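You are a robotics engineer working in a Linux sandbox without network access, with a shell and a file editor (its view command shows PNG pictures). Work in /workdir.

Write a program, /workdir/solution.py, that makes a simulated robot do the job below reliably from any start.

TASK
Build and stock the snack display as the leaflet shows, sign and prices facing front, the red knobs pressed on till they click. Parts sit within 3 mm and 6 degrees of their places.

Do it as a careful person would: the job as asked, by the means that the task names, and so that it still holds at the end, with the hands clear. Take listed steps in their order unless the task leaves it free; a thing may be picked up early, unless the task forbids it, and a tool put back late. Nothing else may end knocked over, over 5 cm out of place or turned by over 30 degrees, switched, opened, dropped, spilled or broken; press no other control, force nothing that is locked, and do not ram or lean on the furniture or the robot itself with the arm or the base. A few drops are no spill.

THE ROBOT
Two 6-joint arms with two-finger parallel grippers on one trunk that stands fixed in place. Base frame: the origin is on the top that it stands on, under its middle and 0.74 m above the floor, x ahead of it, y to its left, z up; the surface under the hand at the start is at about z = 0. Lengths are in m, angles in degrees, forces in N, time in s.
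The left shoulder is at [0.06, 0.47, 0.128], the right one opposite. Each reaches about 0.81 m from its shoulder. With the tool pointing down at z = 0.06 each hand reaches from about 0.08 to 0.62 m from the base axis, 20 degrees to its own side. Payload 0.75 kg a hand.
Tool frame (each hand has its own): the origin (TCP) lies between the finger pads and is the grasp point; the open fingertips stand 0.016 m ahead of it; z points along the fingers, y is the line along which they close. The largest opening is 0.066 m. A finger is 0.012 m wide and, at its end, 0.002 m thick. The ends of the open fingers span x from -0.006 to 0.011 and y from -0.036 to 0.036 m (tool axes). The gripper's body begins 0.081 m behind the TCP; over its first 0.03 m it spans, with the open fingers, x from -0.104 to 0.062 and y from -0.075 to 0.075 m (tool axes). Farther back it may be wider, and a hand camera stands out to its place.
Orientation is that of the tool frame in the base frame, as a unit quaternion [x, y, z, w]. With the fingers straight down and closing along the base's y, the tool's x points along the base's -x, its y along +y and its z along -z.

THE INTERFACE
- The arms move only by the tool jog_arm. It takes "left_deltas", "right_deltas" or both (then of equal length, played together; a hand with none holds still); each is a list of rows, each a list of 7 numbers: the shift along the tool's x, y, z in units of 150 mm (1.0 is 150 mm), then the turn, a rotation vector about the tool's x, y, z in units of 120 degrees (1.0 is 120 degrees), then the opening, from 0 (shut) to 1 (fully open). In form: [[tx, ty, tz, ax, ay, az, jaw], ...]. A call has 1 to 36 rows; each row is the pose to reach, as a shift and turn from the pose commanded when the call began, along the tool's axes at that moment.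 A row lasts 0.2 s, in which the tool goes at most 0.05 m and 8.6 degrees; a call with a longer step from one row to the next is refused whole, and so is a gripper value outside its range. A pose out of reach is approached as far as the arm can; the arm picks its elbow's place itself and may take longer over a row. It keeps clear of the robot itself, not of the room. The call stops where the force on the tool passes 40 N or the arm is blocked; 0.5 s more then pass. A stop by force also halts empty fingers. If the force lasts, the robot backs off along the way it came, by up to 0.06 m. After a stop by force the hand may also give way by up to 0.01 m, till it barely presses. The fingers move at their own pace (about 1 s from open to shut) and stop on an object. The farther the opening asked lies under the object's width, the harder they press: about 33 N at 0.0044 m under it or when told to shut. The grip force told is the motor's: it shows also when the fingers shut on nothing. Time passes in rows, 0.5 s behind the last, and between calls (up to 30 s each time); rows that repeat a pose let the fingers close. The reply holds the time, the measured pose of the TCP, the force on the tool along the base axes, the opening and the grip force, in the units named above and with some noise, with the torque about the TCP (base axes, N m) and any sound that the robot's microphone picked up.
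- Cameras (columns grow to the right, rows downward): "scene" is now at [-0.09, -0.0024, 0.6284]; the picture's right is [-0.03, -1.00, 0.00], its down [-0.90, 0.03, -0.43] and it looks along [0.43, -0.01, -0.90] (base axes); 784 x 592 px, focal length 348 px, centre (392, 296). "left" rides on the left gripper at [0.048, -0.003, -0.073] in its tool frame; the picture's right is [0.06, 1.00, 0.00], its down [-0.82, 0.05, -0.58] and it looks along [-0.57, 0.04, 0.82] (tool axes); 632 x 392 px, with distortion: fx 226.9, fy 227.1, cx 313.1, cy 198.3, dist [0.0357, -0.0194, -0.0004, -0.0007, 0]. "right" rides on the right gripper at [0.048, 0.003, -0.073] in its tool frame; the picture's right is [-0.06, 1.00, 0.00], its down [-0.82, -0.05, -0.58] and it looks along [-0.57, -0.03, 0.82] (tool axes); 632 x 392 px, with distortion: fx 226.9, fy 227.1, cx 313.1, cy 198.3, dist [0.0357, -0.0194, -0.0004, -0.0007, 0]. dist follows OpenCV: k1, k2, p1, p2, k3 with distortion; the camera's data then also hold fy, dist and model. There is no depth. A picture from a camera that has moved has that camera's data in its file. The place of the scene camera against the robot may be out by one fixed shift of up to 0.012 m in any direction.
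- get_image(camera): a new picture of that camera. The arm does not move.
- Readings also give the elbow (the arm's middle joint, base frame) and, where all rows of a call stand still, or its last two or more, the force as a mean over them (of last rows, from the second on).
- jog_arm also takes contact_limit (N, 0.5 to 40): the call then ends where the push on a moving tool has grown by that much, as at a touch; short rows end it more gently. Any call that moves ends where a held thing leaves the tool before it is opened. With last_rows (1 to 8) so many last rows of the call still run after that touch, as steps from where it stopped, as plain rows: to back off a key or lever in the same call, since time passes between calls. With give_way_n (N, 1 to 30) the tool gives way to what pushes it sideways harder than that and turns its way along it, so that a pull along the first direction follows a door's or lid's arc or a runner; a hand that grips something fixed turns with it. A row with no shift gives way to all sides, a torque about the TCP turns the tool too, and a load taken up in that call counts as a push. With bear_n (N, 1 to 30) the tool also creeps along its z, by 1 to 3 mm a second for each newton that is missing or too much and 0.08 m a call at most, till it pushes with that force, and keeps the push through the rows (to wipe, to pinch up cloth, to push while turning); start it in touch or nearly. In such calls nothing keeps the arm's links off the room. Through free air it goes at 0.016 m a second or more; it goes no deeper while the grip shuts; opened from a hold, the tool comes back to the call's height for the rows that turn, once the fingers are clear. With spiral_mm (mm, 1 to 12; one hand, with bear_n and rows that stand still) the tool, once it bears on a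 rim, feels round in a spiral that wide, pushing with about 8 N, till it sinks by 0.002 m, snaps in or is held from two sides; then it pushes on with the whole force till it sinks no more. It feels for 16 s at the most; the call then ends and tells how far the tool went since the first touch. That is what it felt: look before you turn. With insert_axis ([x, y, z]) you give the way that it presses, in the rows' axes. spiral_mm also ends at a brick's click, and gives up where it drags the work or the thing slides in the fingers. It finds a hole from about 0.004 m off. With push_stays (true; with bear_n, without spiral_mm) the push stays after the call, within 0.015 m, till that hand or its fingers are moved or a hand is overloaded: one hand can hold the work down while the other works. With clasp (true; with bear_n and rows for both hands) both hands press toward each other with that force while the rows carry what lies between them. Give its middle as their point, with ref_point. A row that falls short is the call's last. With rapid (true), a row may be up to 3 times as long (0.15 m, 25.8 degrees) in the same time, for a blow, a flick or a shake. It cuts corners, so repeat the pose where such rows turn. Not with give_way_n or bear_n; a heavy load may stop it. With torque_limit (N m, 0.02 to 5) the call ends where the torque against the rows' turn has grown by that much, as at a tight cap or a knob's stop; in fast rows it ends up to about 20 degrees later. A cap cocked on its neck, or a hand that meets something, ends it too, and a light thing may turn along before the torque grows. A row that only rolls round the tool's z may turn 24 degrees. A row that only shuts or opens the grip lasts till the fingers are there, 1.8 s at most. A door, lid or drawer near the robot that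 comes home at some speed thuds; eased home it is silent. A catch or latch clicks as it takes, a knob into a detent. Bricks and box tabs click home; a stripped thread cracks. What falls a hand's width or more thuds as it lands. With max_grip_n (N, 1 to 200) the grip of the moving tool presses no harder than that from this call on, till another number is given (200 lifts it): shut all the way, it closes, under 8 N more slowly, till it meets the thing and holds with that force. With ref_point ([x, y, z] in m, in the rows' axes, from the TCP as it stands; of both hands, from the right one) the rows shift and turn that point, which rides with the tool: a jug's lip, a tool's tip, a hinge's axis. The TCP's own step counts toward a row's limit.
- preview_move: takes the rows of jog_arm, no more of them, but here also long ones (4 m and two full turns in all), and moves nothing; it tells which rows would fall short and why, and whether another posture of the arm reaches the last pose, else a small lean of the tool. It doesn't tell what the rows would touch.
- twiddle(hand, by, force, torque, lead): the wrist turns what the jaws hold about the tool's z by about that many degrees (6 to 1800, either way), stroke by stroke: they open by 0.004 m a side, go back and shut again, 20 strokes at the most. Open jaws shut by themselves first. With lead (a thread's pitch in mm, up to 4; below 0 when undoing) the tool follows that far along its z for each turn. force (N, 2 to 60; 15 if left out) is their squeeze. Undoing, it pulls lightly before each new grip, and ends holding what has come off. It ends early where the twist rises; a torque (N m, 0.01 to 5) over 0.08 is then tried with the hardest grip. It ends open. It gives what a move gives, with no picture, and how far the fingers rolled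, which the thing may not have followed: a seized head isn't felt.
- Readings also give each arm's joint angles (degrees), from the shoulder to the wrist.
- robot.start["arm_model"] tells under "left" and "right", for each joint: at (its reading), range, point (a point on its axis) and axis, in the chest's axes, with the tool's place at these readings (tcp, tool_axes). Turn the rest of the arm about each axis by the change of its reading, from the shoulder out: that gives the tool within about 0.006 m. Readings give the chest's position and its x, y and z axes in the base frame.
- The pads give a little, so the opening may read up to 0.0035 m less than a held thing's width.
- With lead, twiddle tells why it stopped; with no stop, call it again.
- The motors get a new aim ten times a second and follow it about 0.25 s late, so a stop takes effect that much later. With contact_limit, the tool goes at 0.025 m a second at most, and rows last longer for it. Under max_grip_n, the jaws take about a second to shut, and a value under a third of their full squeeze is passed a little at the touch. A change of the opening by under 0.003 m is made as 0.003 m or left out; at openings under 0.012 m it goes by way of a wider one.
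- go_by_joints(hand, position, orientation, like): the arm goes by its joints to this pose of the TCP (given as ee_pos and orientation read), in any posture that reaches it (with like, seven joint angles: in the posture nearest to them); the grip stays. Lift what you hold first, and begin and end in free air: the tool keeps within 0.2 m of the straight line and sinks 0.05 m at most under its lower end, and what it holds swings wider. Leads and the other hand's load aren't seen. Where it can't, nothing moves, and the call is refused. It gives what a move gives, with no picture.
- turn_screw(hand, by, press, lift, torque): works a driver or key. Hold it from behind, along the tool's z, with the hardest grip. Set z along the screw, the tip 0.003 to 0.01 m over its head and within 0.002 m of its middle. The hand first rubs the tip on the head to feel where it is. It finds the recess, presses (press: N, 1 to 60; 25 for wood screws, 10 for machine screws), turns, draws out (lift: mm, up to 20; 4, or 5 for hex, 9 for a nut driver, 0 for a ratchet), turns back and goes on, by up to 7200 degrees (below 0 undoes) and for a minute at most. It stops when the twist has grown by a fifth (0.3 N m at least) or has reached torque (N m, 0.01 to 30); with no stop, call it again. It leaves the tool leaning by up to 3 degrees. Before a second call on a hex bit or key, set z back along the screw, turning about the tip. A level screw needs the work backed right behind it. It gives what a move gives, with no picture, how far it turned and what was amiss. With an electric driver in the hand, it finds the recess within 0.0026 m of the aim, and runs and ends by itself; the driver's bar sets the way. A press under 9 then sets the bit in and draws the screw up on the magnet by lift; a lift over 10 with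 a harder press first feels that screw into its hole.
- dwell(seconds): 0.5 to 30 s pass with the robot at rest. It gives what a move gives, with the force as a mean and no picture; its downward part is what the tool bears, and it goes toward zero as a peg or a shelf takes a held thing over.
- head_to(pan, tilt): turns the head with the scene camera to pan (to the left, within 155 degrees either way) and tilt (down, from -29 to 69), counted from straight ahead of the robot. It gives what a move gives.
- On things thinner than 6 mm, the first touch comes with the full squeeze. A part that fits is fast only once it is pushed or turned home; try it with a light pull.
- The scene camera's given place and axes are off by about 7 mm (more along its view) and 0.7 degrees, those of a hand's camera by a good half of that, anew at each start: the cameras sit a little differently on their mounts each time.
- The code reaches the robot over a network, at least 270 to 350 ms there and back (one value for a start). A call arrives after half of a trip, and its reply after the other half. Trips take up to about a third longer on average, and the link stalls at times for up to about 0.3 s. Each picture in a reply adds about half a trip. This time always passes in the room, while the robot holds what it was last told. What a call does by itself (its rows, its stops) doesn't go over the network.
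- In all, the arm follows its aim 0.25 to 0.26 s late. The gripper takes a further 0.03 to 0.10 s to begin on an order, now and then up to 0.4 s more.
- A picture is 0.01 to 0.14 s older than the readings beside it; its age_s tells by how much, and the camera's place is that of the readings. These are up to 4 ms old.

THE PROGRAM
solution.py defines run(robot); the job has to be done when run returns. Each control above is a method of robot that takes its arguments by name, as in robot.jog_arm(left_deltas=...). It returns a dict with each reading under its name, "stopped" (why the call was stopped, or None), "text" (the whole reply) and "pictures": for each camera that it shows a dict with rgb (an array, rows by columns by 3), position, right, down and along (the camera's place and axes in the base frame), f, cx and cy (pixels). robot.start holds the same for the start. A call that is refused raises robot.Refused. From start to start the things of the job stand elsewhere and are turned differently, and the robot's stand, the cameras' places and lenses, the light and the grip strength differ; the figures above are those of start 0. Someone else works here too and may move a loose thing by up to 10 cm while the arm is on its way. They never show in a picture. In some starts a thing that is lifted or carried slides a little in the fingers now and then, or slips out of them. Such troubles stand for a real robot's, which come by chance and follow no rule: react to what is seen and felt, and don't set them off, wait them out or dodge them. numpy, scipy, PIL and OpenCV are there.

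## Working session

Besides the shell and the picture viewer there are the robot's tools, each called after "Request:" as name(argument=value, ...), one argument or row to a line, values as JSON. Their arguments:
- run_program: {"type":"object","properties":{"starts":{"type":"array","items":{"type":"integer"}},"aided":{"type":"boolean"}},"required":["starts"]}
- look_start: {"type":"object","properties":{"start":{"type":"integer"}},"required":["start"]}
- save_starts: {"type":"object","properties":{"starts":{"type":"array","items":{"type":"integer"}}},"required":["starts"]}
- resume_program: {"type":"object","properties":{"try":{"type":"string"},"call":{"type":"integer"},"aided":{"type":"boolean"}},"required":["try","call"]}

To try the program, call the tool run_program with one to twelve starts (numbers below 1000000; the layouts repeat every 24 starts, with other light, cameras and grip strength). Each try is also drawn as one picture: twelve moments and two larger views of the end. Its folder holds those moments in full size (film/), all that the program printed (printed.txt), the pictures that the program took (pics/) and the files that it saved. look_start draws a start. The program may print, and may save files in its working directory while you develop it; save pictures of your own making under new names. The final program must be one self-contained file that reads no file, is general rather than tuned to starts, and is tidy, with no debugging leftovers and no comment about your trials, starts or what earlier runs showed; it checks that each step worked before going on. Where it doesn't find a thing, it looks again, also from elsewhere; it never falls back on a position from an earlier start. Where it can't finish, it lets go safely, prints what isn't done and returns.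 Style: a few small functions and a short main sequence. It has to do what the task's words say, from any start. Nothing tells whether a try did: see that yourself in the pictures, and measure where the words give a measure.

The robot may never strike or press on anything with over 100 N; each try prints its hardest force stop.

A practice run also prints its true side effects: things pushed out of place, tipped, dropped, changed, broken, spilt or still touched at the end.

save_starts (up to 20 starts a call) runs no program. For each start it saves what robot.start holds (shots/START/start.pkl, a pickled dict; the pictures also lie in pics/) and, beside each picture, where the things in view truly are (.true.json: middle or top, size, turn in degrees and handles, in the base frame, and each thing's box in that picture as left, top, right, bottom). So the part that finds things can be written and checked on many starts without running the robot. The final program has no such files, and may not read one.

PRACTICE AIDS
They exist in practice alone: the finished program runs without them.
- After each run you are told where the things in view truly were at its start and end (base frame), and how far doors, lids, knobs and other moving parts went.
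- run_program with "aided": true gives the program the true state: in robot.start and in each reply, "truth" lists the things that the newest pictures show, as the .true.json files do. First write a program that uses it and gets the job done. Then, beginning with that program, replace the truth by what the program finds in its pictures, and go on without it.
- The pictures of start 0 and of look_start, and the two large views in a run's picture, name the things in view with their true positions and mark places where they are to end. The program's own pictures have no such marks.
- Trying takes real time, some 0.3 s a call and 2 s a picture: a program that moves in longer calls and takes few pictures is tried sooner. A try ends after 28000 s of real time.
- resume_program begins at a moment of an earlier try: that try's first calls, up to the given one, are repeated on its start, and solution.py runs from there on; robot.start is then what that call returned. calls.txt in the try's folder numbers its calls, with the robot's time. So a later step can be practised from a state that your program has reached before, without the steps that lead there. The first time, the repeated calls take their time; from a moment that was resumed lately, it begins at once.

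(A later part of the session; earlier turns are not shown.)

```bash
cd /workdir; cat src/g_arm.py; cat exp/st.py; cat exp/lg.sh; cat dev/log.py
```

```text
# ---------------------------------------------------------------- moving an arm

GENTLE = 6


class Arm:
    """Drives one arm by its joint readings. Each joint trails its aim by some slack, so the aims lead by as much."""

    SLACK = np.array([0.15, 0.9, 0.5, 0.3, 0.33, 0.15]) * DEG

    def __init__(self, robot, world, side):
        self.robot, self.world, self.side, self.tool = robot, world, side, world.tools[side]
        self.aim, self.jaw, self.reply = self.tool.q.copy(), 1.0, robot.start
        self.load, self.grip, self.least, self.clicked, self.barred = None, None, 0.0, False, []

    def jog(self, aims, **options):
        """Plays the aims as rows; returns why the arm stopped short, if it did."""
        while len(aims):
            steps = step_of(inv(forward(self.side, self.aim)) @ forward(self.side, aims[:36]))
            count = np.argmax(np.r_[norm(steps[:, 3:]) > 160 * DEG, True])
            rows = np.c_[steps[:, :3] / 0.15, steps[:, 3:] / (120 * DEG), np.full(len(steps), self.jaw)][:count]
            self.reply = reply = self.robot.jog_arm(**{f'{self.side}_deltas': rows.tolist()}, **options)
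            self.tool.move_to(joints_in(reply, self.side))
            self.world.widths[self.side] = reply[f'{self.side}_width']
            self.clicked |= 'snap' in str(reply.get('heard'))
            reason = reply['stopped'] or next((key for key in reply if 'out of reach' in key), None)
            self.aim, aims = self.tool.q.copy() if reason else aims[count - 1], aims[count:]
            self.feel_load()
            if reason:
                return reason
        return None

    def rows_through(self, aims, pace):
        """Spreads the way through the aims over rows that are short enough."""
        rows = []
        for a, b in zip([self.aim] + aims, aims):
            shares = np.linspace(0, 1, 40)
            T = forward(self.side, a + np.outer(shares, b - a))
            steps = step_of(inv(T[:-1]) @ T[1:])
            walked = np.r_[0, np.cumsum(np.maximum(norm(steps[:, :3]) / 0.046, norm(steps[:, 3:]) / (8 * DEG)) + 1e-9)] / pace
            rows += list(a + np.outer(np.interp(np.linspace(0, walked[-1], 2 + int(walked[-1]))[1:], walked, shares), b - a))
        return np.array(rows)

    def follow(self, path, pace=1.0, ease=True, free=True, **options):
        """Takes the joints through the readings in path, and leaves them at ease or ready to go on the same way."""
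        path = np.vstack([self.tool.q, *path])
        if np.any(path[1:, 2] < CRANK + 3 * DEG):
            raise Trouble(f'the {self.side} arm cannot reach that far')
        ways = (np.diff(path, axis=0) / (0.08 * DEG)).clip(-1, 1)
        aims = path + np.vstack([ways[:1], ways]) * self.SLACK
        aims[:, 0] = aims[:, 0].clip(None, JOINT_HIGH[0] + 1.1 * DEG)
        aims = list(aims)
        reason = self.jog(self.rows_through(aims + [aims[-1], path[-1]] * ease, pace), **options)
        if free and not reason:
            self.aim = self.aim + 0.85 * abs(ways[-1]) * (self.tool.q - path[-1])
        return reason

    def must_follow(self, path, pace=1.0, ease=True):
        reason = self.follow(path, pace, ease)
        if reason:
            self.barred.append(self.tool.q)
            raise Trouble(f'the {self.side} arm was {reason}')

    def line(self, T, step=12 * MM, start=None):
        """The readings along the straight line to a true pose of the tool."""
        here = self.tool.pose() if start is None else start
        way = step_of(inv(here) @ T)
        count = 1 + int(max(norm(way[:3]) / step, norm(way[3:]) / (4 * DEG)))
        return [self.tool.reading_for(here @ motion(way * k / count)) for k in range(1, count + 1)]

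    def approach(self, T, way, within, ease=True):
        """Comes in to a pose along a way, and does so anew while it misses sideways; every move scatters a little."""
        for tries in range(4):
            start = shift(*-way * (1 if tries == 0 else 8 * MM / norm(way))) @ T
            self.must_follow(self.line(start) + self.line(T, start=start), ease=ease)
            miss = self.tool.pose()[:3, 3] - T[:3, 3]
            if norm(np.cross(miss, unit(way))) < within * (1 + 0.2 * tries) and abs(miss @ unit(way)) < 2 * MM:
                return

    def step(self, T, free):
        """One short move that leaves the joints ready to go on the same way."""
        return self.follow([self.tool.reading_for(T)], 0.5, ease=False, free=free)

    def press(self, force, rows=6):
        """Bears straight down for a moment."""
        axis = -forward(self.side, self.aim)[:3, :3].T @ forward(self.side, self.tool.q)[:3, :3] @ self.tool.pose()[Z, :3]
        start, aim = self.tool.q, self.aim
        self.jog(np.array([aim] * rows), bear_n=force, insert_axis=axis.tolist())
        self.aim = aim + self.tool.q - start

    def route(self):
        return Route(self.world, self.side, self.world.widths[self.side], self.load, self.barred, self.world.floor())

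    def travel(self, T):
        """Backs out of where it is, and goes round everything till it stands clear on the way in to a pose."""
        route, goal = self.route(), self.tool.reading_for(T)
        if excess(goal) > 4 * DEG:
            raise Trouble(f'the {self.side} arm cannot reach that far')
        out, back = (route.way_out(q + self.tool.offsets(q)) for q in (self.tool.q, goal))
        self.must_follow([q - self.tool.offsets(q) for q in out[1:] + route.between(out[-1], back[-1])])

    def spread(self, width):
        """Sets the opening of the empty fingers, once they are well clear of everything."""
        before = self.world.widths[self.side]
        if out := self.route().way_out(self.tool.q + self.tool.offsets(self.tool.q))[1:]:
            self.must_follow([q - self.tool.offsets(q) for q in out])
        if self.fingers(width) > width + 5 * MM:
            self.fingers(before)
            raise Trouble(f'the {self.side} fingers have caught on something')

    def park(self):
        T = shift(0.25, 0.45 * SIDES[self.side], 0.28) @ spin(Y, np.pi)
        if abs(inverse(self.side, T) - self.tool.q).max() > 10 * DEG:
            self.travel(T)

    def rise(self):
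        """Lifts the hand over the tallest part, before anything is known of the table."""
        q = self.tool.q.copy()
        while forward(self.side, q)[Z, 3] < 0.28:
            q[1] -= DEG
        self.must_follow([q])

    def fingers(self, width, rise=0.0, **options):
        """Moves the fingers, and returns their opening; a hand that has pressed has to rise meanwhile, or it springs down."""
        self.jaw = width / OPENING
        self.jog(inverse(self.side, shift(z=np.r_[0.5, 1, 1, 1, 1] * rise) @ forward(self.side, self.aim)) if rise else np.array([self.aim] * 2), **options)
        return self.world.widths[self.side]

    def take(self, part, move):
        """Shuts the fingers on a part, which rides on the hand from now on; the pads centre and square it."""
        self.grip = grip = move.grip
        width = self.fingers(0, max_grip_n=GENTLE if part.kind == 'bag' else 200)
        if not max(0.85 * grip.width - 2.5 * MM, 0.3 * MM) < width < grip.width + 3 * MM:
            part.doubted = True
            raise Trouble(f'the fingers shut on {width / MM:.0f} mm, which is not the {part}')
        if part.kind == 'bag':
            share = round(width / grip.width, 2)
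            part.shape = bag(share, 1.02) if grip.width > 40 * MM else bag(1.0, np.clip(share, 0.88, 0.94))
        part.turn(move.pick_turn)
        part.attach(self.tool)
        part.loosen(np.diag(np.square([0.5 * MM, 4 * MM, 0.5 * MM, 3 * DEG, 1 * DEG, 4 * DEG])), self.tool.pose())
        A = adjoint(grip.pose)
        part.pin(self.tool, inv(grip.pose), A @ np.diag(np.square([9 * MM, 0.5 * MM, 9 * MM, 0.7 * DEG, 9 * DEG, 0.7 * DEG])) @ A.T)
        self.load, self.least, self.clicked = part, 0.5 * width, False

    def present_use(self):
        """The grip as the load lies in the fingers now."""
        return Use(self.side, Grip(self.load.kind, inv(self.load.local), self.grip.width, 0), np.eye(4), 0)

    def feel_load(self):
        if self.load and self.world.widths[self.side] < self.least:
            part = self.unload()
            part.known, part.doubted = False, True
            raise Trouble(f'the {part} has slipped out of the fingers')

    def unload(self):
        part, self.load = self.load, None
        if part:
            part.shape = SHAPES[part.kind]
            part.attach(None)
        return part

    def release(self, play, rise=0.0):
        self.unload()
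        self.fingers(opening_for(self.grip.width, play), rise, max_grip_n=200)
        self.aim = self.aim.clip(self.tool.q - 1.2 * self.SLACK, self.tool.q + 1.2 * self.SLACK)

    def settle(self):
        """After a mishap: makes sure of the load, or else opens the fingers."""
        if self.jaw == 0:
            with contextlib.suppress(Trouble):
                self.jog(np.array([self.aim] * 8))
            if not self.load:
                self.release(PICK_PLAY)

    def let_down(self):
        """The last resort: lowers the load till it stands on something, lets go, and draws back."""
        if self.load:
            drop = carry(self.load.pose(), self.load.shape.corners)[:, Z].min()
            self.follow(self.line(shift(z=-drop) @ self.tool.pose()), 0.5, ease=False, free=False, contact_limit=15)
            self.release(PICK_PLAY)
            self.back_off()

    def back_off(self, rise=0.0):
        lifted = shift(z=rise) @ self.tool.pose()
        self.must_follow(self.line(lifted) * bool(rise) + self.line(lifted @ shift(z=-self.grip.back), start=lifted))


def joints_in(reply, side):
    return inverse(side, pose(Rotation.from_quat(reply[f'{side}_orientation']), reply[f'{side}_ee_pos']))
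exec(open('/workdir/exp/lib.py').read())
exec(open('/workdir/dev/log.py').read().split('class Counted')[0])
def state(d,n): return Unpick(gzip.open((d if d.startswith('/') else '/workdir/runs/'+d)+'/state%04d.pkl'%n,'rb')).load()
def six(T): x = step_of(T); return np.r_[x[:3] / MM, x[3:] / DEG].round(1)
def why(w,part,place,rise=LIFT,play=PICK_PLAY,n=6):
    room=Room.of(w,[part]); out=[]
    for side in SIDES:
        for g in GRIPS[part.kind]:
            T=place@ALIKE[part.kind]@g.pose
            S=np.stack([T,T@shift(z=-g.back),shift(z=rise)@T],1); q=readings(w,side,S)
            over=np.nan_to_num(np.maximum(JOINT_LOW-q,q-JOINT_HIGH-AT_A_PINCH),nan=9).max(1)/DEG
            for k in range(len(T)):
                if over[k].max()<25:
                    a,b=arm_gaps(room,side,inverse(side,S[k]),opening_for(g.width,play)); G=g.pose
                    out.append((max(over[k].max(),3-a.min()/MM,-b.min()/MM*2),side,round(g.width/MM),(G[[0,2],3]/MM).round(),round(np.arctan2(G[2,0],-G[2,2])/DEG),'over',over[k].round(),'palm',(a/MM).round(),'tips',(b/MM).round(1)))
    for o in sorted(out,key=lambda o:o[0])[:n]: print(*o[1:])
def shot(d,n):
    d=d if d.startswith('/') else '/workdir/runs/'+d
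    w,data,cam,subj=Unpick(gzip.open(d+'/w%04d.pkl'%n,'rb')).load(); k=sorted(glob.glob(d+'/w*.pkl')).index(d+'/w%04d.pkl'%n)
    F=[f for f in sorted(glob.glob(d+"/pics/*.png"),key=lambda f:int(f.split("/")[-1].split("_")[0])) if "/000_" not in f]
    return w,Picture(dict(data,rgb=cv2.imread(F[k])[:,:,::-1].copy()),cam),subj
#!/bin/bash
# lg.sh RUN from-pattern [lines]
sed -n "/===== $2/,\$p" /workdir/runs/$1/log.txt | grep -v "vote\|File\|\^\^\|r = f\|approached\|backed" | sed 's/probed //; s/, / /g; s/   */ /g' | cut -c1-${4:-170} | head -${3:-60}
# ---- development only
import gzip, os, pickle, sys, time, traceback, functools
np.set_printoptions(suppress=True, linewidth=200, precision=2)
DEV = dict(calls=0, t=0.0, shots=0, job=None)


class Pick(pickle.Pickler):
    def persistent_id(self, o):
        if isinstance(o, type) and globals().get(o.__name__) is o and o.__module__ == Job.__module__: return ('cls', o.__name__)
        if o is DEV.get('robot'): return ('robot', 0)
        if isinstance(o, Shape): return next((('shape', k) for k, s in SHAPES.items() if s is o), None)
        if isinstance(o, Fit): return ('none', 0)


class Unpick(pickle.Unpickler):
    def persistent_load(self, p):
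        return {'cls': lambda: globals()[p[1]], 'robot': lambda: DEV.get('robot'), 'shape': lambda: SHAPES[p[1]], 'none': lambda: None}[p[0]]()


class Counted:
    def __init__(self, robot): self.__dict__.update(robot=robot, start=robot.start, Refused=robot.Refused)

    def __getattr__(self, name):
        def call(**k):
            r = getattr(self.robot, name)(**k); DEV['calls'] += 1; DEV['t'] = r.get('time', DEV['t'])
            if name == 'get_image': DEV['raw'] = r['pictures'][k['camera']]
            if name not in ('get_image', 'preview_move'):
                with open('replies.txt', 'a') as f: f.write('#%d %s %s %s\n' % (DEV['calls'], name, {a: (len(b) if 'deltas' in a else b) for a, b in k.items()}, {a: b for a, b in r.items() if a not in ('text', 'pictures', 'truth')}))
                extra = {a: b for a, b in r.items() if b and a not in ('text', 'pictures', 'truth', 'time') and not a.startswith(('left_', 'right_', 'chest', 'head', 'left joints', 'right joints'))}
                if extra: say('   reply', str(extra)[:150])
            return r
        return call


def say(*a):
    with open('log.txt', 'a') as f: print('%4d %6.1f' % (DEV['calls'], DEV['t']), *a, file=f)


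def six(T): x = step_of(T); return np.r_[x[:3] / MM, x[3:] / DEG].round(1)


def gripname(m):
    G = m.grip.pose; p = (G @ shift(x=2 * MM))[:3, 3] / MM
    return '%s w%d@%d,%d lean%d cost%.1f%s' % (m.side, m.grip.width / MM + .5, round(p[0]), round(p[2]), round(np.arctan2(G[2, 0], -G[2, 2]) / DEG), m.cost, '' if m.spot is None else ' to %s' % m.spot[:2, 3])


def wrap(cls, name, before=None, after=None):
    if not hasattr(cls, name): return
    f = getattr(cls, name)

    @functools.wraps(f)
    def g(*a, **k):
        if before: before(*a, **k)
        try: r = f(*a, **k)
        except Trouble as t:
            if not getattr(t, 'said', 0): t.said = 1; say('TROUBLE in', name, ':', t)
            raise
        if after: after(r, *a, **k)
        return r
    setattr(cls, name, g)


def tracked(verdicts, w, p, subjects=()):
    DEV['shots'] += 1; k = 2 if p.camera.parent else 1
    im = cv2.resize(np.clip(p.rgb[:, :, ::-1], 0, 255).astype('u1'), None, fx=k, fy=k, interpolation=cv2.INTER_CUBIC)
    for a in w.known():
        for u in Outline(p, a.shape, inv(p.camera.pose()) @ a.pose(), w.screens(p, a)).pixels:
            cv2.circle(im, tuple(np.round((u + .5) * k - .5).astype(int)), 0, {False: (0, 0, 255), None: (255, 0, 255)}.get(verdicts.get(a), (255, 255, 0) if a.colour != 'white' else (255, 0, 0)), -1)
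    cv2.imwrite('o%04d.jpg' % DEV['calls'], im)
    fits = DEV.pop('fits', {})
    say('   look', *['%s:%s' % (str(a).replace(' ', '_'), 'unseen' if a not in verdicts else '%s(e%.2f p%.2f s%.0f n%d d%.1f/%.1f)' % (('ok' if verdicts[a] else 'NO') + 'W' * fits[a].wide, fits[a].edges, fits[a].paint, fits[a].surprise, fits[a].count, norm(fits[a].step[:3]) / MM, norm(fits[a].step[3:]) / DEG)) for a in w.parts if (a in subjects and p.camera.parent) or (verdicts.get(a) is False and (a.parent or not p.camera.parent))])


def before_track(w, p, subjects=()):
    if os.path.exists('/workdir/dev/KEEP'):
        with gzip.open('w%04d.pkl' % DEV['calls'], 'wb', 1) as f: Pick(f).dump((w, {k: v for k, v in DEV.get('raw', {}).items() if k != 'rgb'}, p.camera, list(subjects)))


def keep_state(job, seat):
    say('=====', seat.name)
    with gzip.open('state%04d.pkl' % DEV['calls'], 'wb', 1) as f: Pick(f).dump(job)


wrap(World, 'track', before_track, tracked)
wrap(World, 'fit', None, lambda r, w, p, a: (setattr(r, 'wide', DEV.get('nth', 0)), 'nth' in DEV and DEV.update(nth=DEV['nth'] + 1), DEV.setdefault('fits', {}).__setitem__(a, r)))
wrap(World, 'thorough_fit', lambda *a: DEV.update(nth=0), lambda r, w, p, a: (DEV.pop('nth'), DEV['fits'].__setitem__(a, r)))
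wrap(World, 'print_vote', None, lambda r, w, p, a: r and say('   vote', a, round(r, 2)))
wrap(Job, 'install', keep_state)
def things(j): say('   missing:', *[str(p) for p in j.world.parts if not p.known], '| loose:', *['%s%s' % (str(p).replace(' ', '_'), (p.middle() / MM).round().astype(int).tolist()) for p in j.world.loose()])
def probed(i, *h): say('   probed', six(motion(i.where())).tolist(), 'F', i.arm.reply[i.arm.side + '_contact_force'], *h)
def fwrap(name, after):
    f = globals()[name]
    def g(*a, **k):
        r = f(*a, **k); after(r, *a, **k); return r
    globals()[name] = g
wrap(Job, 'begin', None, lambda r, j: (things(j), [say('   faults', s, (a.tool.offsets(a.tool.q) / DEG).round(1)) for s, a in j.arms.items()]))
wrap(Job, 'recover', lambda j: say('recover'))
wrap(Job, 'leans', None, lambda r, j, p: r and say('   LEANS', six(inv(j.sign.home(j.world)) @ j.sign.part.pose())))
wrap(Job, 'search', lambda j, p: say('search', p))
wrap(Job, 'glance', lambda j: say('glance'))
fwrap('detect', lambda r, w, p, a, *_: DEV['calls'] > 7 and say('   detect', a, round(r, 2), (a.middle() / MM).round(), 'up', a.pose()[2, :3].round(1)))
fwrap('sits', lambda r, p, home: say('   sits', six(inv(home) @ p.pose()), r))
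wrap(Job, 'pick', lambda j, a, p, m: say('pick', p, (p.middle() / MM).round(), gripname(m)), lambda r, j, a, p, m: say('   in hand', six(m.grip.pose @ p.local)))
wrap(Job, 'prepare', lambda j: (keep_state(j, Seat('prepare', '', [], 0)), say('   leaflet', j.world.leaflet and (on_table(j.world.cameras['scene'].view, j.world.leaflet[0])[:, :2].ravel().round(3).tolist(), round(j.world.leaflet[1] / DEG)), 'wall', j.world.wall is not None and wall_block(j.world)[0][0, 3].round(3))))
wrap(Insertion, 'come_over', None, lambda r, i: probed(i, 'came over'))
wrap(Job, 'set_down', lambda *a: say('set down'))
wrap(Job, 'leave', lambda j, a, p, s: say('leave; in hand', six(a.grip.pose @ inv(a.tool.pose()) @ p.pose())))
wrap(Insertion, 'run', lambda i: (DEV.update(ins=i), say('insert', six(i.way[1]))))
wrap(Insertion, 'line_up', None, lambda r, i, *_: probed(i, 'lined up', r))
wrap(Insertion, 'roll_in', lambda i: DEV.update(roll=[]), lambda r, i: (say('   roll', *DEV.pop('roll')), probed(i, 'rolled', r)))
wrap(Arm, 'step', None, lambda r, a, *_, **k: 'roll' in DEV and DEV['roll'].append(str(six(motion(DEV['ins'].where()))[:3].tolist()).replace(' ', '')))
wrap(Insertion, 'sink', None, lambda r, i: probed(i, 'sunk', r))
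wrap(Arm, 'press', None, lambda r, a, f, *_: probed(DEV['ins'], 'pressed', f))
wrap(Arm, 'fingers', lambda a, *_, **k: DEV.update(T0=a.tool.pose()), lambda r, a, w, *_, **k: say('   grip %.1f -> %.1f' % (w / MM, r / MM), a.reply[a.side + '_finger_force'], 'tool moved', ((a.tool.pose() - DEV['T0'])[:3, 3] / MM).round(1)))
wrap(Arm, 'approach', lambda *a, **k: DEV.update(c0=DEV['calls']), lambda r, a, T, *w, **k: say('   approached', six(inv(T) @ a.tool.pose()), 'in', DEV['calls'] - DEV['c0']))
for n in ('travel', 'must_follow'): wrap(Arm, n)
final_run = run


def run(robot):
    DEV['robot'] = robot = Counted(robot); t0 = time.process_time()
    for f in ('log.txt', 'replies.txt'): open(f, 'w')
    try:
        resume = open('/workdir/dev/RESUME').read().split() if os.path.exists('/workdir/dev/RESUME') else None
        if resume:
            DEV['calls'] = int(resume[1]); job = Unpick(gzip.open('/workdir/runs/%s/state%04d.pkl' % (resume[0], DEV['calls']), 'rb')).load()
            job.sign = job.seats[2]; [setattr(c, 'gains', getattr(c, 'gains', [])) for c in job.world.cameras.values()]; job.world.wall = getattr(job.world, 'wall', None); job.build(); job.finish()
        else: final_run(robot)
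    except Trouble as t: print('TROUBLE', t)
    except Exception: say(traceback.format_exc()); print(traceback.format_exc()[-300:])
    say('end; cpu %.0f' % (time.process_time() - t0))


def keep_follow(arm, path, *a, **k): DEV['f0'] = (arm.tool.q.copy(), arm.aim.copy(), np.array(path).reshape(-1, 6)[-4:].copy())
def kept_follow(r, arm, path, *a, **k):
    with open('follows.pkl', 'ab') as f: pickle.dump((DEV['calls'], arm.side, str(arm.load), a, k, *DEV['f0'], arm.tool.q.copy(), arm.aim.copy(), r), f)
wrap(Arm, 'follow', keep_follow, kept_follow)
```

```bash
cd /workdir; cat src/e_world.py; cat src/b_parts.py
```

```text
# ---------------------------------------------------------------- the things in the room, and the survey that finds them

def balls(rows):
    return np.array(rows, float) * MM


PALM_BALLS = balls([(-2, y, -92, 21) for y in (-60, -36, -12, 12, 36, 60)] + [
    (-14, 0, -113, 31), (20, 0, -97, 12), (34, 0, -85, 9), (52, 0, -82, 13), (-74, 0, -112, 29), (-98, 0, -112, 28),
    (-50, 0, -122, 22), (-5, 0, -155, 40), (0, 0, -200, 42)])
FINGER_BALLS = balls([(x, 1, 15, 1) for x in (1, 5, 9.5)] + [(x, 2.9, 8, 2.3) for x in (-1, 4.5, 10)]
                     + [(x, 5, 0, 3.5) for x in (-2.5, 4, 10.5)] + [(x, 7.5, -10, 5) for x in (-5, 3, 11)]
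                     + [(x, 10.8, -22, 7) for x in (-7.5, 2, 11.5)] + [(x, 14, -35, 9.5) for x in (-11, 1, 12)]
                     + [(x, 18, z, 13) for x in (-16, 0, 15) for z in (-52, -68)])
BODY_BLOCKS = np.array([post(45, 0, 30), post(38, 0, 700)]
                       + [b for s in (-1, 1) for b in (post(101, 0, 75, 60, s * 470), post(70, 0, 165, 60, s * 470), block(160, 110, 0, 60, -70, s * 470))])
RESTING = {kind: [np.eye(4)] + [spin(axis, angle * DEG) for axis, angle in others] for kind, others in {
    'plinth': (), 'mast': [(X, 91)], 'header': [(X, 90)], 'knob': [(X, 82)], 'riser': [(X, 90)],
    'shelf': [(X, 90)], 'bag': [(X, 90), (Y, 90)], 'tag': [(X, 90), (Y, 90)]}.items()}


# Half the thickness, a printed and a bare patch (x and z, mm) of the front, and the mix of colours that the ink raises.
PRINTS = {'tag': (7, (np.r_[-11:12:2], (18, 20, 22, 24)), (np.r_[-11:12:2], (7, 9, 11))),
          'header': (3, (np.r_[-44:45:4], (37, 40, 43, 46)), (np.r_[-80:-61:3, 62:81:3], (41, 44, 47)))}
INKS = {'yellow': (1, -1, 0), 'pink': (-1, 1, 0), 'green': (0, -1, 1), 'blue': (1, 0, -1)}
SLIP = np.diag(np.square([4 * MM, 0.5 * MM, 4 * MM, 1.5 * DEG, 6 * DEG, 1.5 * DEG]))
PALM = slice(len(PALM_BALLS))
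FINGERS, LINKS = slice(PALM.stop, PALM.stop + 2 * len(FINGER_BALLS)), slice(-11, -2)
COARSE = [0, 5, 9, 11, 13, 14, -6, -8, -10]


def finger_frames(width):
    return [shift(y=width / 2), np.diag([1.0, -1, 1, 1]) @ shift(y=width / 2)]


def arm_balls(side, q, width):
    """Middles and radii of balls that hold an arm; the palm's come first, then the fingers', then the links'."""
    frames = links(side, q)
    hand = np.vstack([PALM_BALLS[:, :3]] + [carry(T, FINGER_BALLS[:, :3]) for T in finger_frames(width)])
    forearm, upper = np.outer(np.linspace(0, 0.26, 7), [0, 0, 1]), np.outer([0.29, 0.22, 0.15, 0.08], [0, 0, 1])
    return (np.concatenate([carry(frames[-1], hand), carry(frames[2], forearm), carry(frames[1], upper)], -2),
            np.r_[PALM_BALLS[:, 3], FINGER_BALLS[:, 3], FINGER_BALLS[:, 3], np.full(11, 0.04)])


def lay(shape, T):
    """Shifts a turned shape so that it rests on the table, its middle over the origin."""
    middle = carry(T, shape.middle[None])[0]
    return shift(-middle[X], -middle[Y], -carry(T, shape.corners)[:, Z].min()) @ T


class Camera(Frame):
    def __init__(self, belief, parent, data, cov):
        self.nominal = (inv(parent.pose()) if parent else np.eye(4)) @ pose_of_picture(data)
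        super().__init__(belief, parent, self.nominal, cov)
        self.view, self.gains = View(data, self), []


class World:
    def __init__(self, joints, pictures):
        self.belief = belief = Filter()
        self.tools = {side: Tool(belief, side, joints[side]) for side in SIDES}
        self.widths = dict.fromkeys(SIDES, OPENING)
        self.cameras = {side: Camera(belief, tool, pictures[side], doubt(3, 4, 0.4, 0.4)) for side, tool in self.tools.items()}
        self.cameras['scene'] = Camera(belief, None, pictures['scene'], doubt(8, 10, 0.7, 0.7))
        self.parts = [Part(belief, *entry) for entry in KIT]
        self.plinth, self.leaflet, self.wall, self.rearranged = self.parts[0], None, None, False

    def known(self, but=()):
        return [part for part in self.parts if part.known and part not in but]

    def loose(self):
        return [part for part in self.known() if not part.parent]

    def floor(self):
        """The height that hands have to travel at, as parts not yet found may stand anywhere."""
        return max([0.075] + [part.shape.corners[:, Z].max() for part in self.parts if not part.known])

    def picture(self, name, data):
        camera = self.cameras[name]
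        picture = Picture(data, camera)
        if camera.parent:
            camera.parent.move_to(inverse(name, pose_of_picture(data) @ inv(camera.nominal)))
        else:
            camera.local, camera.nominal = pose_of_picture(data) @ inv(camera.nominal) @ camera.local, pose_of_picture(data)
            self.cover_robot(picture)
        return picture

    def align_camera(self, picture):
        """Finds how a hand's camera sits on its mount, from the outline of the fingers."""
        tool = picture.camera.parent
        M, rows, cov = self.belief.relation(tool, picture.camera)
        fit = Fit(picture, fingers(self.widths[tool.side]), 'dark', M, cov + doubt(1.5, 1.5, 0.2, 0.2))
        if fit.count and fit.edges > 0.7:
            damping = np.linalg.inv(np.eye(6) + fit.information @ doubt(0.5, 0.5, 0.5, 0.5))
            self.belief.update(rows, damping @ fit.information, damping @ fit.pull)

    def cover_robot(self, picture):
        """Marks the pixels of the scene picture that the robot may fill."""
        M = inv(picture.camera.pose())
        for side, tool in self.tools.items():
            middles, radii = arm_balls(side, tool.q, self.widths[side])
            for seen, radius in zip(carry(M, middles), radii):
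                if seen[Z] > 0.1:
                    cv2.circle(picture.covered, picture.project(seen).astype(int), int(picture.focal * (radius + 0.012) / seen[Z]), 1, -1)
        for x, y, z, dx, dy, dz, radius in np.delete(BODY_BLOCKS, 1, 0):
            corners = faces_of(prism(rect(2 * dx, 2 * dy, x, y, radius) / MM, 0, 2 * dz / MM))[0].reshape(-1, 3)
            cv2.fillConvexPoly(picture.covered, cv2.convexHull(picture.project(carry(M, corners)).astype(np.int32)), 1)

    def screens(self, picture, part, reach=0.4):
        """The convex solids that may stand between the camera and a part."""
        C, found = picture.camera.pose(), []
        for other in self.known([part]):
            N = inv(other.pose()) @ C
            if norm(other.middle() - part.middle()) < reach:
                axes = np.vstack([np.eye(3), -np.eye(3)])
                found += [(np.c_[axes, axes @ b[:3] + np.tile(b[3:6], 2)], N, -0.4 * MM) for b in other.shape.blocks]
        tool = picture.camera.parent
        if tool:
            found += [(planes, picture.camera.local, 0.7 * MM) for planes in fingers(self.widths[tool.side], True).planes]
        return found

    def outline(self, view, part):
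        return Outline(view, part.shape, inv(view.camera.pose()) @ part.pose(), self.screens(view, part))

    def sight(self, side, T, parts, points):
        """How much of the parts a hand's camera would see around each of the points, with the hand at T."""
        tool = self.tools[side]
        here, tool.q = tool.q, tool.reading_for(T)
        seen = np.vstack([carry(part.pose(), self.outline(self.cameras[side].view, part).points) for part in parts])
        tool.q = here
        return np.exp(-norm(seen - points[:, None]) / (35 * MM)).sum(1)

    def fit(self, picture, part):
        M, _, cov = self.belief.relation(part, picture.camera)
        return Fit(picture, part.shape, part.colour, M, cov, self.screens(picture, part))

    def thorough_fit(self, picture, part):
        """Allows that the part has slid, in the fingers or on the table, or that the hand is off, where that makes for a much better fit."""
        fit, tool = self.fit(picture, part), picture.camera.parent
        if part.parent is tool:
            excuses = [(part, SLIP, tool.pose()), (part, 4 * SLIP, tool.pose())]
        else:
            excuses = [(tool, doubt(2, 2, 0.5, 0.5), tool.pose())]
            if not part.parent and part is not self.plinth and fit.shown > 0.5:
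                excuses.append((part, doubt(5, 0, 0, 10), shift(*part.middle())))
        for frame, cov, axes in excuses:
            if fit.merit < 0.74:
                before = self.belief.cov.copy()
                frame.loosen(cov, axes)
                if (wider := self.fit(picture, part)).merit > fit.merit + 0.07:
                    fit = wider
                else:
                    self.belief.cov = before
        return fit

    def accept(self, picture, part, fit):
        self.belief.update(self.belief.relation(part, picture.camera)[1], fit.information, fit.pull)
        if part.kind in PRINTS and not part.parent and picture.camera.parent:
            part.print_votes += self.print_vote(picture, part)
            if part.print_votes < 0:
                part.print_votes *= -1
                part.turn(spin(Z, np.pi))

    def print_vote(self, picture, part):
        """Above 0 where the face in view, printed or bare, agrees with the believed front."""
        M, (y, *patches) = inv(picture.camera.pose()) @ part.pose(), PRINTS[part.kind]
        eye = inv(M)[:3, 3]
        front, squareness, inks = -np.sign(eye[Y]), abs(unit(eye - part.shape.middle)[Y]), []
        for xs, zs in patches:
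            seen = carry(M, np.stack(np.meshgrid(xs, -front * y, zs), -1).reshape(-1, 3) * MM)
            shown = picture.shows(picture.project(seen))
            for planes, N, margin in self.screens(picture, part):
                shown &= ~behind(planes, N[:3, 3], carry(N, seen), margin + 2 * MM)
            if shown.mean() < 0.6 or squareness < 0.25:
                return 0.0
            inks.append(np.log(lookup(picture.rgb, picture.project(seen[shown])[None])[0].mean(0) + 8) @ INKS[part.colour])
        return front * np.clip((inks[0] - inks[1] - 0.09) / 0.09, -1, 1) * min(0.16 * squareness / (eye @ eye), 1.5)

    def track(self, picture, subjects=()):
        """Fits the known parts in view; tells for each whether it is there, or leaves it out where the picture cannot tell."""
        views, verdicts = [], {}
        for part in self.known():
            outline = self.outline(picture, part)
            if len(outline) > 15 and (part in subjects or len(outline) > min(0.3 * outline.whole, 80)):
                views.append((len(outline) * (2 if part in subjects else 1), part))
        parts = [part for _, part in sorted(views, key=lambda view: -view[0])]
        parts = [part for k, part in enumerate(parts) if k < 8 or part in subjects or not picture.camera.parent]
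        for part in parts + [part for part in parts if part in subjects]:
            if not verdicts.get(part) and (verdict := self.confirm(picture, part, part in subjects and picture.camera.parent)) is not None:
                verdicts[part] = verdict
        return verdicts

    def confirm(self, picture, part, thorough=False):
        """Takes in the fit of a part if it is there, and tells how clear that is; None where the picture cannot tell."""
        fit = (self.thorough_fit if thorough else self.fit)(picture, part)
        if fit.count and fit.edges > (0.42 if fit.paint > 0.25 or part.kind == 'plinth' else 0.58) and fit.surprise < 40:
            self.accept(picture, part, fit)
            return fit.edges * min(1, 0.5 + fit.shown)
        return False if fit.count > 25 and fit.shown > 0.2 else None


def on_table(picture, pixels):
    C = picture.camera.pose()
    rays = np.c_[(pixels - picture.centre) / picture.focal, np.ones(len(pixels))] @ C[:3, :3].T
    return C[:3, 3] - rays * C[Z, 3] / rays[:, 2:]


def find_leaflet(world, picture):
    """Fits a white sheet that leans back on its long edge, and returns the pixels of the ends of that edge with the lean."""
    def pixels(sheets, points):
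        x, y, turn, lean, width = sheets.T
        T = inv(picture.camera.pose()) @ shift(x, y) @ spin(Z, turn - 90 * DEG) @ spin(X, -lean)
        return picture.project(carry(T, width[:, None, None] * np.c_[points[:, 0], 0 * points[:, 0], points[:, 1] + 0.355]))

    def whiteness(sheets, *rings):
        at = pixels(sheets, np.vstack(rings))
        return np.where(picture.shows(at), lookup(white, at), 0.4).mean(1)

    def ring(grown):
        corners = rect(1 + 2 * grown, 0.71 + 2 * grown)
        return np.linspace(corners, np.roll(corners, 1, 0), 14).reshape(-1, 2)

    white = picture.tint('white').copy()
    for part in world.known():
        erase(white, picture, part.hulls(), 0.4 * (part is not world.plinth))
    usual, leeway = np.array([0.5, 0, 0, 30 * DEG, 0.41]), np.array([0.08, 0.3, 5 * DEG, 4 * DEG, 0.015])
    mean, spread = np.zeros(5), np.eye(5)
    for band in np.geomspace(0.12, 0.012, 10):
        cloud = RANDOM.multivariate_normal(mean, spread, 1500, method='cholesky')
        sheets = usual + cloud * leeway
        marks = whiteness(sheets, ring(-band), ring(-band / 2), ring(-0.15)) - whiteness(sheets, ring(band / 2), ring(band))
        best = cloud[np.argsort(0.004 * (cloud ** 2).sum(1) - marks)[:50]]
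        mean, spread = best.mean(0), 1.5 * np.cov(best.T) + 0.1 * spread
    if marks.max() < 0.25:
        return None
    sheet = usual + mean * leeway
    return pixels(sheet[None], np.array([[-0.5, -0.355], [0.5, -0.355]]))[0], sheet[3]


def leaflet_block(world):
    """The pose and block that hold the leaning leaflet."""
    foot, lean = world.leaflet
    left, right = on_table(world.cameras['scene'].view, foot)
    T = shift(*(left + right) / 2) @ spin(Z, np.arctan2(*(right - left)[1::-1])) @ spin(X, 3 * DEG - lean)
    return T, block(norm(right - left) / MM + 16, 150, -5, 320, y=72)


def find_wall(picture):
    """The pixel straight ahead where the table ends at the wall."""
    ahead, aside = np.meshgrid(np.arange(0.5, 0.9, 0.002), np.linspace(-0.5, 0.5, 51))
    pixels = picture.project(carry(inv(picture.camera.pose()), np.stack([ahead, aside, 0 * ahead], -1)))
    return pixels[len(pixels) // 2, np.cumsum(lookup(picture.tint('table'), pixels).mean(0) - 0.15).argmax()]


def wall_block(world):
    return shift(*on_table(world.cameras['scene'].view, world.wall[None])[0]), block(400, 2000, 0, 1000, x=195)


def free_table(world, step):
    """A grid over the table top."""
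    grid = np.stack(np.meshgrid(np.arange(-0.08, 0.72, step), np.arange(-0.62, 0.62, step), [0]), -1).reshape(-1, 3)
    if world.leaflet:
        T, b = leaflet_block(world)
        local = carry(inv(T), grid)
        grid = grid[(abs(local[:, X]) > b[3] + 0.2 * local[:, Y]) | (local[:, Y] < -0.012)]
    return grid


def likely_poses(picture, evidence, shape, rest, grid):
    """The places and turns on the table in which the shape, resting in a given way, covers the most evidence."""
    M, rest, found, chosen = inv(picture.camera.pose()), lay(shape, rest), [], []
    samples = shape.points[RANDOM.choice(len(shape.points), 60)] * 0.85 + shape.middle * 0.15
    evidence = evidence - 0.8 * cv2.blur(evidence.clip(0), (int(1500 * np.ptp(shape.corners, axis=0)[Y]) + 15,) * 2)
    middles = picture.project(carry(M, grid + carry(rest, shape.middle[None])))
    near = lookup(cv2.dilate(cv2.blur(evidence, (3, 3)), np.ones((9, 9))), middles[:len(middles) // 2 * 2].reshape(2, -1, 2)).ravel() > 0.2
    places = RANDOM.permutation(grid[:len(near)][near & picture.shows(middles[:len(near)])])[:2500]
    turns = np.arange(0, (1, 360, 180)[shape.turns if rest[Z, Z] > 0.9 else 1], 10) * DEG
    for T in spin(Z, turns) @ rest if len(places) else ():
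        pixels = picture.project(carry(M, places[:, None] + carry(T, samples)))
        marks = (lookup(evidence, pixels) * picture.shows(pixels)).mean(1)
        found += [(marks[i], shift(*places[i]) @ T) for i in np.argsort(-marks)[:60]]
    for mark, T in sorted(found, key=lambda entry: -entry[0]):
        if mark < 0.02 or len(chosen) == 6:
            break
        if all(norm(carry(T, shape.middle[None]) - carry(U, shape.middle[None])) > 0.018 or norm(step_of(inv(U) @ T)[3:]) > 25 * DEG for U in chosen):
            chosen.append(T)
    return chosen if rest[Z, Z] > 0.9 else chosen[:4] + [T @ inv(rest) @ spin(Z, np.pi) @ rest for T in chosen[:4]]


def erase(image, picture, hulls, value=0):
    for hull in hulls:
        ring = cv2.convexHull(picture.project(carry(inv(picture.camera.pose()), hull)).round().astype(np.int32))
        cv2.fillConvexPoly(image, ring, value)
        cv2.polylines(image, [ring], True, value, 3)


def ground(world, points):
    """The height of the table or of the plinth under points."""
    over = abs(carry(inv(world.plinth.pose()), points)[:, :2]) < world.plinth.shape.blocks[0, 3:5]
    return over.all(1) * world.plinth.known * PLATE * MM


def unexplained(world, picture, part):
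    """How much each pixel looks like the part, and is not taken up by another part or by the leaflet's paper."""
    evidence = (picture.tint(part.colour) - picture.tint('table')).clip(0)
    for other in world.known([part, world.plinth] if part.doubted else [part]):
        erase(evidence, picture, other.hulls())
    if world.leaflet and part.colour == 'white':
        T, b = leaflet_block(world)
        erase(evidence, picture, [carry(T, np.array([(x, 0, z) for x in (-b[3], b[3]) for z in (0, 2 * b[5])]))])
    return evidence


def sightings(world, picture, part):
    """Fits of the part to what is unexplained in a picture, each with a mark; a doubted part may have tipped over."""
    positive, screens = unexplained(world, picture, part), world.screens(picture, part, np.inf)
    evidence = positive + (picture.tint(part.colour) - picture.tint('table')).clip(None, 0)
    C, _, shaky = world.belief.relation(picture.camera, None)
    grid = free_table(world, 0.008 if part is world.plinth else 0.004)
    if part.known and not (part.doubted and picture.camera.parent):
        grid = grid[norm(grid - part.middle() * [1, 1, 0]) < 0.14]
    if part is not world.plinth:
        grid[:, Z] = ground(world, grid)
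    for rest in RESTING[part.kind][:None if part.doubted else 1]:
        for T in likely_poses(picture, evidence, part.shape, rest, grid):
            if part is world.plinth and part.known and T[:3, X] @ part.pose()[:3, X] < 0:
                T = T @ spin(Z, np.pi)
            A, B = adjoint(inv(T) @ shift(*carry(T, part.shape.middle[None])[0])), adjoint(inv(T) @ C)
            fit = Fit(picture, part.shape, part.colour, inv(C) @ T, A @ doubt(4, 1, 0.4, 7) @ A.T + B @ shaky @ B.T / 2, screens, 200)
            if fit.count and fit.outline.outer.any():
                fresh = lookup(positive, (fit.outline.pixels - 2 * fit.outline.normals)[None])[0][fit.outline.outer].mean()
                yield fit.edges * min(1, 1.5 * fresh) * min(1, 0.4 + fit.shown), fit


def detect(world, picture, part, least=0.45):
    """Looks for a part anywhere on the table, and tells how clear the find is. A part thought to be in the same place is not."""
    found = [(mark, fit) for mark, fit in sightings(world, picture, part) if mark >= least]
    if not found:
        return 0
    mark, fit = max(found, key=lambda entry: entry[0] + 0.12 * np.log(entry[1].count))
    T = picture.camera.pose() @ fit.pose
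    rest = min((lay(part.shape, R) for R in RESTING[part.kind]), key=lambda R: norm(R[Z, :3] - T[Z, :3]))
    turn, middle = T[:3, :3] @ rest[:3, :3].T, carry(T, part.shape.middle[None])
    height = 0 if part is world.plinth else ground(world, middle)[0]
    part.stand(shift(*middle[0, :2], height) @ spin(Z, np.arctan2(turn[Y, X], turn[X, X])) @ rest, 30, 20)
    world.accept(picture, part, retarget(fit, inv(picture.camera.pose()) @ part.pose()))
    room = Room([(part.pose(), b) for b in part.shape.blocks])
    for other in world.loose():
        if other not in (part, world.plinth) and room.gaps(carry(other.pose(), other.shape.points)).min() < -5 * MM:
            other.known = False
    world.rearranged = True
    return mark


def retarget(fit, M):
    """States a fit's finding relative to another prior pose."""
    fit.pull = fit.pull - fit.information @ (fit.step - step_of(inv(M) @ fit.pose))
    return fit


# ---------------------------------------------------------------- the parts (mm; origin under the middle, front towards -y)

def disc(radius, x=0, y=0, corners=24):
    angles = np.arange(corners) * 2 * np.pi / corners
    return np.c_[x + radius * np.cos(angles), y + radius * np.sin(angles)]


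def rect(width, depth, x=0, y=0, radius=0):
    corners = np.array([[1, 1], [-1, 1], [-1, -1], [1, -1]]) * [width / 2 - radius, depth / 2 - radius] + [x, y]
    if not radius:
        return corners
    return np.vstack([c + disc(radius, corners=16)[np.arange(4 * k, 4 * k + 5) % 16] for k, c in enumerate(corners)])


def prism(ring, low, high):
    return [(ring, low), (ring, high)]


def lathe(profile, x=0, y=0):
    return [(disc(radius, x, y, 24 if profile[0][0] > 5 else 12), z) for radius, z in profile]


def ball(radius, top):
    return lathe([(radius * np.cos(a), top - radius + radius * np.sin(a)) for a in np.r_[-60:76:15, 87] * DEG])


def block(width, depth, low, high, x=0, y=0, radius=0):
    """A box with rounded upright edges: middle, half sizes, radius."""
    return np.array([x, y, (low + high) / 2, width / 2, depth / 2, (high - low) / 2, radius]) * MM


def post(radius, low, high, x=0, y=0):
    return block(2 * radius, 2 * radius, low, high, x, y, radius)


def faces_of(rings):
    """The corners of a convex solid, ring by ring, and the outward normals under, between and over the rings."""
    corners = np.array([np.c_[ring, np.full(len(ring), z)] for ring, z in rings]) * MM
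    along = np.roll(corners, -1, 1) - corners
    cap = np.tile([0.0, 0.0, 1.0], (1, corners.shape[1], 1))
    return corners, np.concatenate([-cap, unit(np.cross(along[:-1] + along[1:], corners[1:] - corners[:-1])), cap])


class Shape:
    """Convex solids and the rims of holes, as points along their edges; blocks stand in for them in collisions."""

    def __init__(self, solids, rims=(), blocks=(), turns=2, tan=()):
        self.blocks, self.turns, self.planes, self.hulls = np.array(blocks), turns, [], []
        edges, painted = [], []
        for k, rings in enumerate(solids):
            corners, normals = faces_of(rings)
            sides = normals[1:-1]
            for edge in ((corners, np.roll(corners, -1, 1), normals[:-1], normals[1:]),
                         (corners[:-1], corners[1:], sides, np.roll(sides, 1, 1))):
                edges.append(np.stack(edge, -2).reshape(-1, 4, 3))
                painted += [k not in tan] * len(edges[-1])
            flat = normals.reshape(-1, 3)
            self.planes.append(np.unique(np.c_[flat, (flat @ corners.reshape(-1, 3).T).max(1)].round(6), axis=0))
            self.hulls.append(corners.reshape(-1, 3))
        for ring, z in rims:
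            corners, normals = faces_of(prism(ring, z, z + 1))
            edges.append(np.stack([corners[0], np.roll(corners[0], -1, 0), normals[-1], normals[-1]], 1))
            painted += [False] * len(ring)
        self.sample(np.vstack(edges), np.array(painted))
        self.corners = np.vstack(self.hulls)
        self.middle = (self.corners.min(0) + self.corners.max(0)) / 2
        self.outline = self.points[np.unique(np.round(self.points / (12 * MM)), axis=0, return_index=True)[1]]

    def sample(self, edges, painted):
        span = edges[:, 1] - edges[:, 0]
        counts = np.ceil(norm(span) / (1.5 * MM)).astype(int)
        k = np.repeat(np.arange(len(edges)), counts)
        share = np.concatenate([(np.arange(n) + 0.5) / n for n in counts])
        self.points, self.steps = edges[k, 0] + share[:, None] * span[k], span[k] / counts[k, None]
        self.normals, self.painted = edges[k, 2:], painted[k]
        bend = (self.normals[:, 0] * self.normals[:, 1]).sum(1)
        self.sharp = (bend < 0.6) | ((bend > 0.9999) & (self.normals[:, 0, Z] > 0.9999))


def bag(wide=1.0, thick=1.0):
    """A bag, squeezed to a share of its width or thickness; no edge shows where the crimp begins."""
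    body = [(rect(52 * wide, depth * thick), z) for depth, z in ((26, 0), (26, 41), (19, 56), (3, 71))]
    shape = Shape([body, prism(rect(52 * wide, 3 * thick), 71, 80)], (),
                  [block(52, 26, 0, 50), block(52, 21, 50, 62), block(52, 12, 62, 71), block(52, 4, 71, 80)])
    shape.normals[abs(shape.points[:, Z] - 71 * MM) < 0.01 * MM] = 0
    return shape


PLATE, SOCKET, MAST_X, MAST_Y, PEG_X, FRONT_ROW, REAR_ROW, TAG_ROW, PITCH = 22, 12, 98, 78, 108, -36, 24, -82, 66
PEGS = [(s * PEG_X, y) for s in (-1, 1) for y in (FRONT_ROW, REAR_ROW)]
COLUMNS = {'pink': -PITCH, 'green': 0, 'blue': PITCH}
SHAPES = {
    'plinth': Shape([prism(rect(260, 204, radius=8), 2, PLATE)] + [lathe([(4, PLATE), (4, 33.5), (2.9, 36)], *at) for at in PEGS],
                    [(disc(12.6, s * MAST_X, MAST_Y), PLATE) for s in (-1, 1)] + [(rect(37.2, 15.2, x, TAG_ROW), PLATE) for x in COLUMNS.values()],
                    [block(260, 204, 0, PLATE)] + [post(4, PLATE, 36, *at) for at in PEGS], turns=1, tan=range(1, 5)),
    'mast': Shape([lathe([(12, 0), (12, 29)]), lathe([(9, 29), (9, 142.5)]), lathe([(6, 142.5), (6, 208)])], (),
                  [post(12, 0, 29), post(9, 29, 143), post(6, 143, 208)], turns=0),
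    'header': Shape([prism(disc(11, s * MAST_X), 0, 55) for s in (-1, 1)] + [prism(rect(180, 6), 0, 55)],
                    [(disc(6.6, s * MAST_X), 55) for s in (-1, 1)],
                    [post(11, 0, 55, s * MAST_X) for s in (-1, 1)] + [block(180, 6, 0, 55)]),
    'knob': Shape([lathe([(11, 0), (11, 11)]), ball(13.5, 32)], (), [post(13.5, 0, 32)], turns=0),
    'riser': Shape([lathe([(14, 0), (14, 40)]), lathe([(4, 40), (4, 51.5), (2.9, 54)])], (), [post(14, 0, 40), post(4, 40, 54)], turns=0),
    'shelf': Shape([prism(rect(240, 40, radius=4), 0, 24)],
                   [(disc(4.4, s * PEG_X, corners=12), 24) for s in (-1, 1)] + [(rect(53.2, 27.2, x), 24) for x in COLUMNS.values()],
                   [block(240, 40, 0, 24)]),
    'bag': bag(),
    'tag': Shape([prism(rect(36, 14), 0, 32)], (), [block(36, 14, 0, 32)]),
}
KIT = ([('plinth', 'black')] + [('header', 'yellow')] + 2 * [('shelf', 'white')] + [('bag', c) for c in COLUMNS for _ in (0, 1)]
       + [('tag', c) for c in COLUMNS] + 2 * [('knob', 'red')] + 2 * [('mast', 'tan')] + 2 * [('riser', 'tan')])


@functools.lru_cache(maxsize=8)
def fingers(width, whole=False):
    """The two fingers in the tool's axes, with or without their roots; only the edges that stand out against the room are kept."""
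    tip, root = ((-24.2, 23.3, 6.6, 28, -50), (0.1, 10.3, 0, 2, 15.7)), ((-29, 32, 7, 33, -72), (-24.2, 29, 6.6, 31, -48))
    shape = Shape([[(rect(b - a, outer - inner, (a + b) / 2, s * (width / MM + inner + outer) / 2), z) for a, b, inner, outer, z in sections]
                   for s in (-1, 1) for sections in (tip, root)[:1 + whole]], blocks=[block(20, 20, -50, 16)])
    shape.sharp[:] = False
    shape.normals[shape.points[:, Z] < np.where(shape.points[:, X] < 0, -48, -20) * MM] = 0
    return shape
```

```bash
cd /workdir; ls runs | grep 028; grep -n "=====\|TROUBLE\|reply" runs/028_start61/log.txt | cut -c1-150; tail -5 runs/028_start61/printed.txt
```

```text
028_start60
028_start61
028_start62
028_start63
028_start64
028_start65
028_start66
028_start67
028_start68
028_start69
028_start70
028_start71
13:  21   64.6 ===== prepare
119: 151  459.3 ===== left mast
200: 256  676.1 TROUBLE in run : the mast does not go in
213: 268  705.0 ===== left mast
258: 321  802.0 ===== right mast
304: 361  877.5 ===== header
333: 389  934.6 ===== left knob
372: 428 1016.8    reply {'heard': 'snap'}
377: 431 1026.2 ===== right knob
405: 459 1082.0    reply {'heard': 'snap'}
410: 462 1091.3 ===== left riser
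443: 499 1155.6 ===== right riser
472: 528 1215.5 ===== lower shelf
504: 555 1266.2 ===== upper shelf
531: 584 1323.4 ===== upper green bag
564: 609 1374.6 ===== upper pink bag
602: 648 1454.1 ===== upper blue bag
644: 685 1525.5 ===== lower green bag
729: 780 1691.8 TROUBLE in run : the green bag has shifted in the fingers
740: 791 1718.8 ===== lower green bag
810: 868 1845.9 ===== lower pink bag
853: 913 1934.3 ===== lower blue bag
902: 966 2029.2 ===== pink tag
933: 994 2086.6 ===== green tag
978:1036 2188.5 TROUBLE in run : the green tag has shifted in the fingers
990:1047 2214.6 ===== green tag
1000:1059 2247.4 TROUBLE in pick : the fingers shut on 0 mm, which is not the green tag
1011:1066 2262.7 ===== green tag
1015:1067 2262.7 TROUBLE in install : no hand can take the green tag
1021:1070 2272.6 ===== green tag
1025:1071 2272.6 TROUBLE in install : no hand can take the green tag
1031:1073 2272.6 ===== green tag
1035:1074 2272.6 TROUBLE in install : no hand can take the green tag
1041:1076 2272.6 ===== green tag
1045:1077 2272.6 TROUBLE in install : no hand can take the green tag
1051:1079 2272.6 ===== green tag
1055:1080 2272.6 TROUBLE in install : no hand can take the green tag
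1061:1082 2272.6 ===== green tag
1065:1083 2272.6 TROUBLE in install : no hand can take the green tag
Trouble: no hand can take the green tag
Trouble: no hand can take the green tag
Trouble: no hand can take the green tag
Trouble: no hand can take the green tag
Not in place: green tag, blue tag
```

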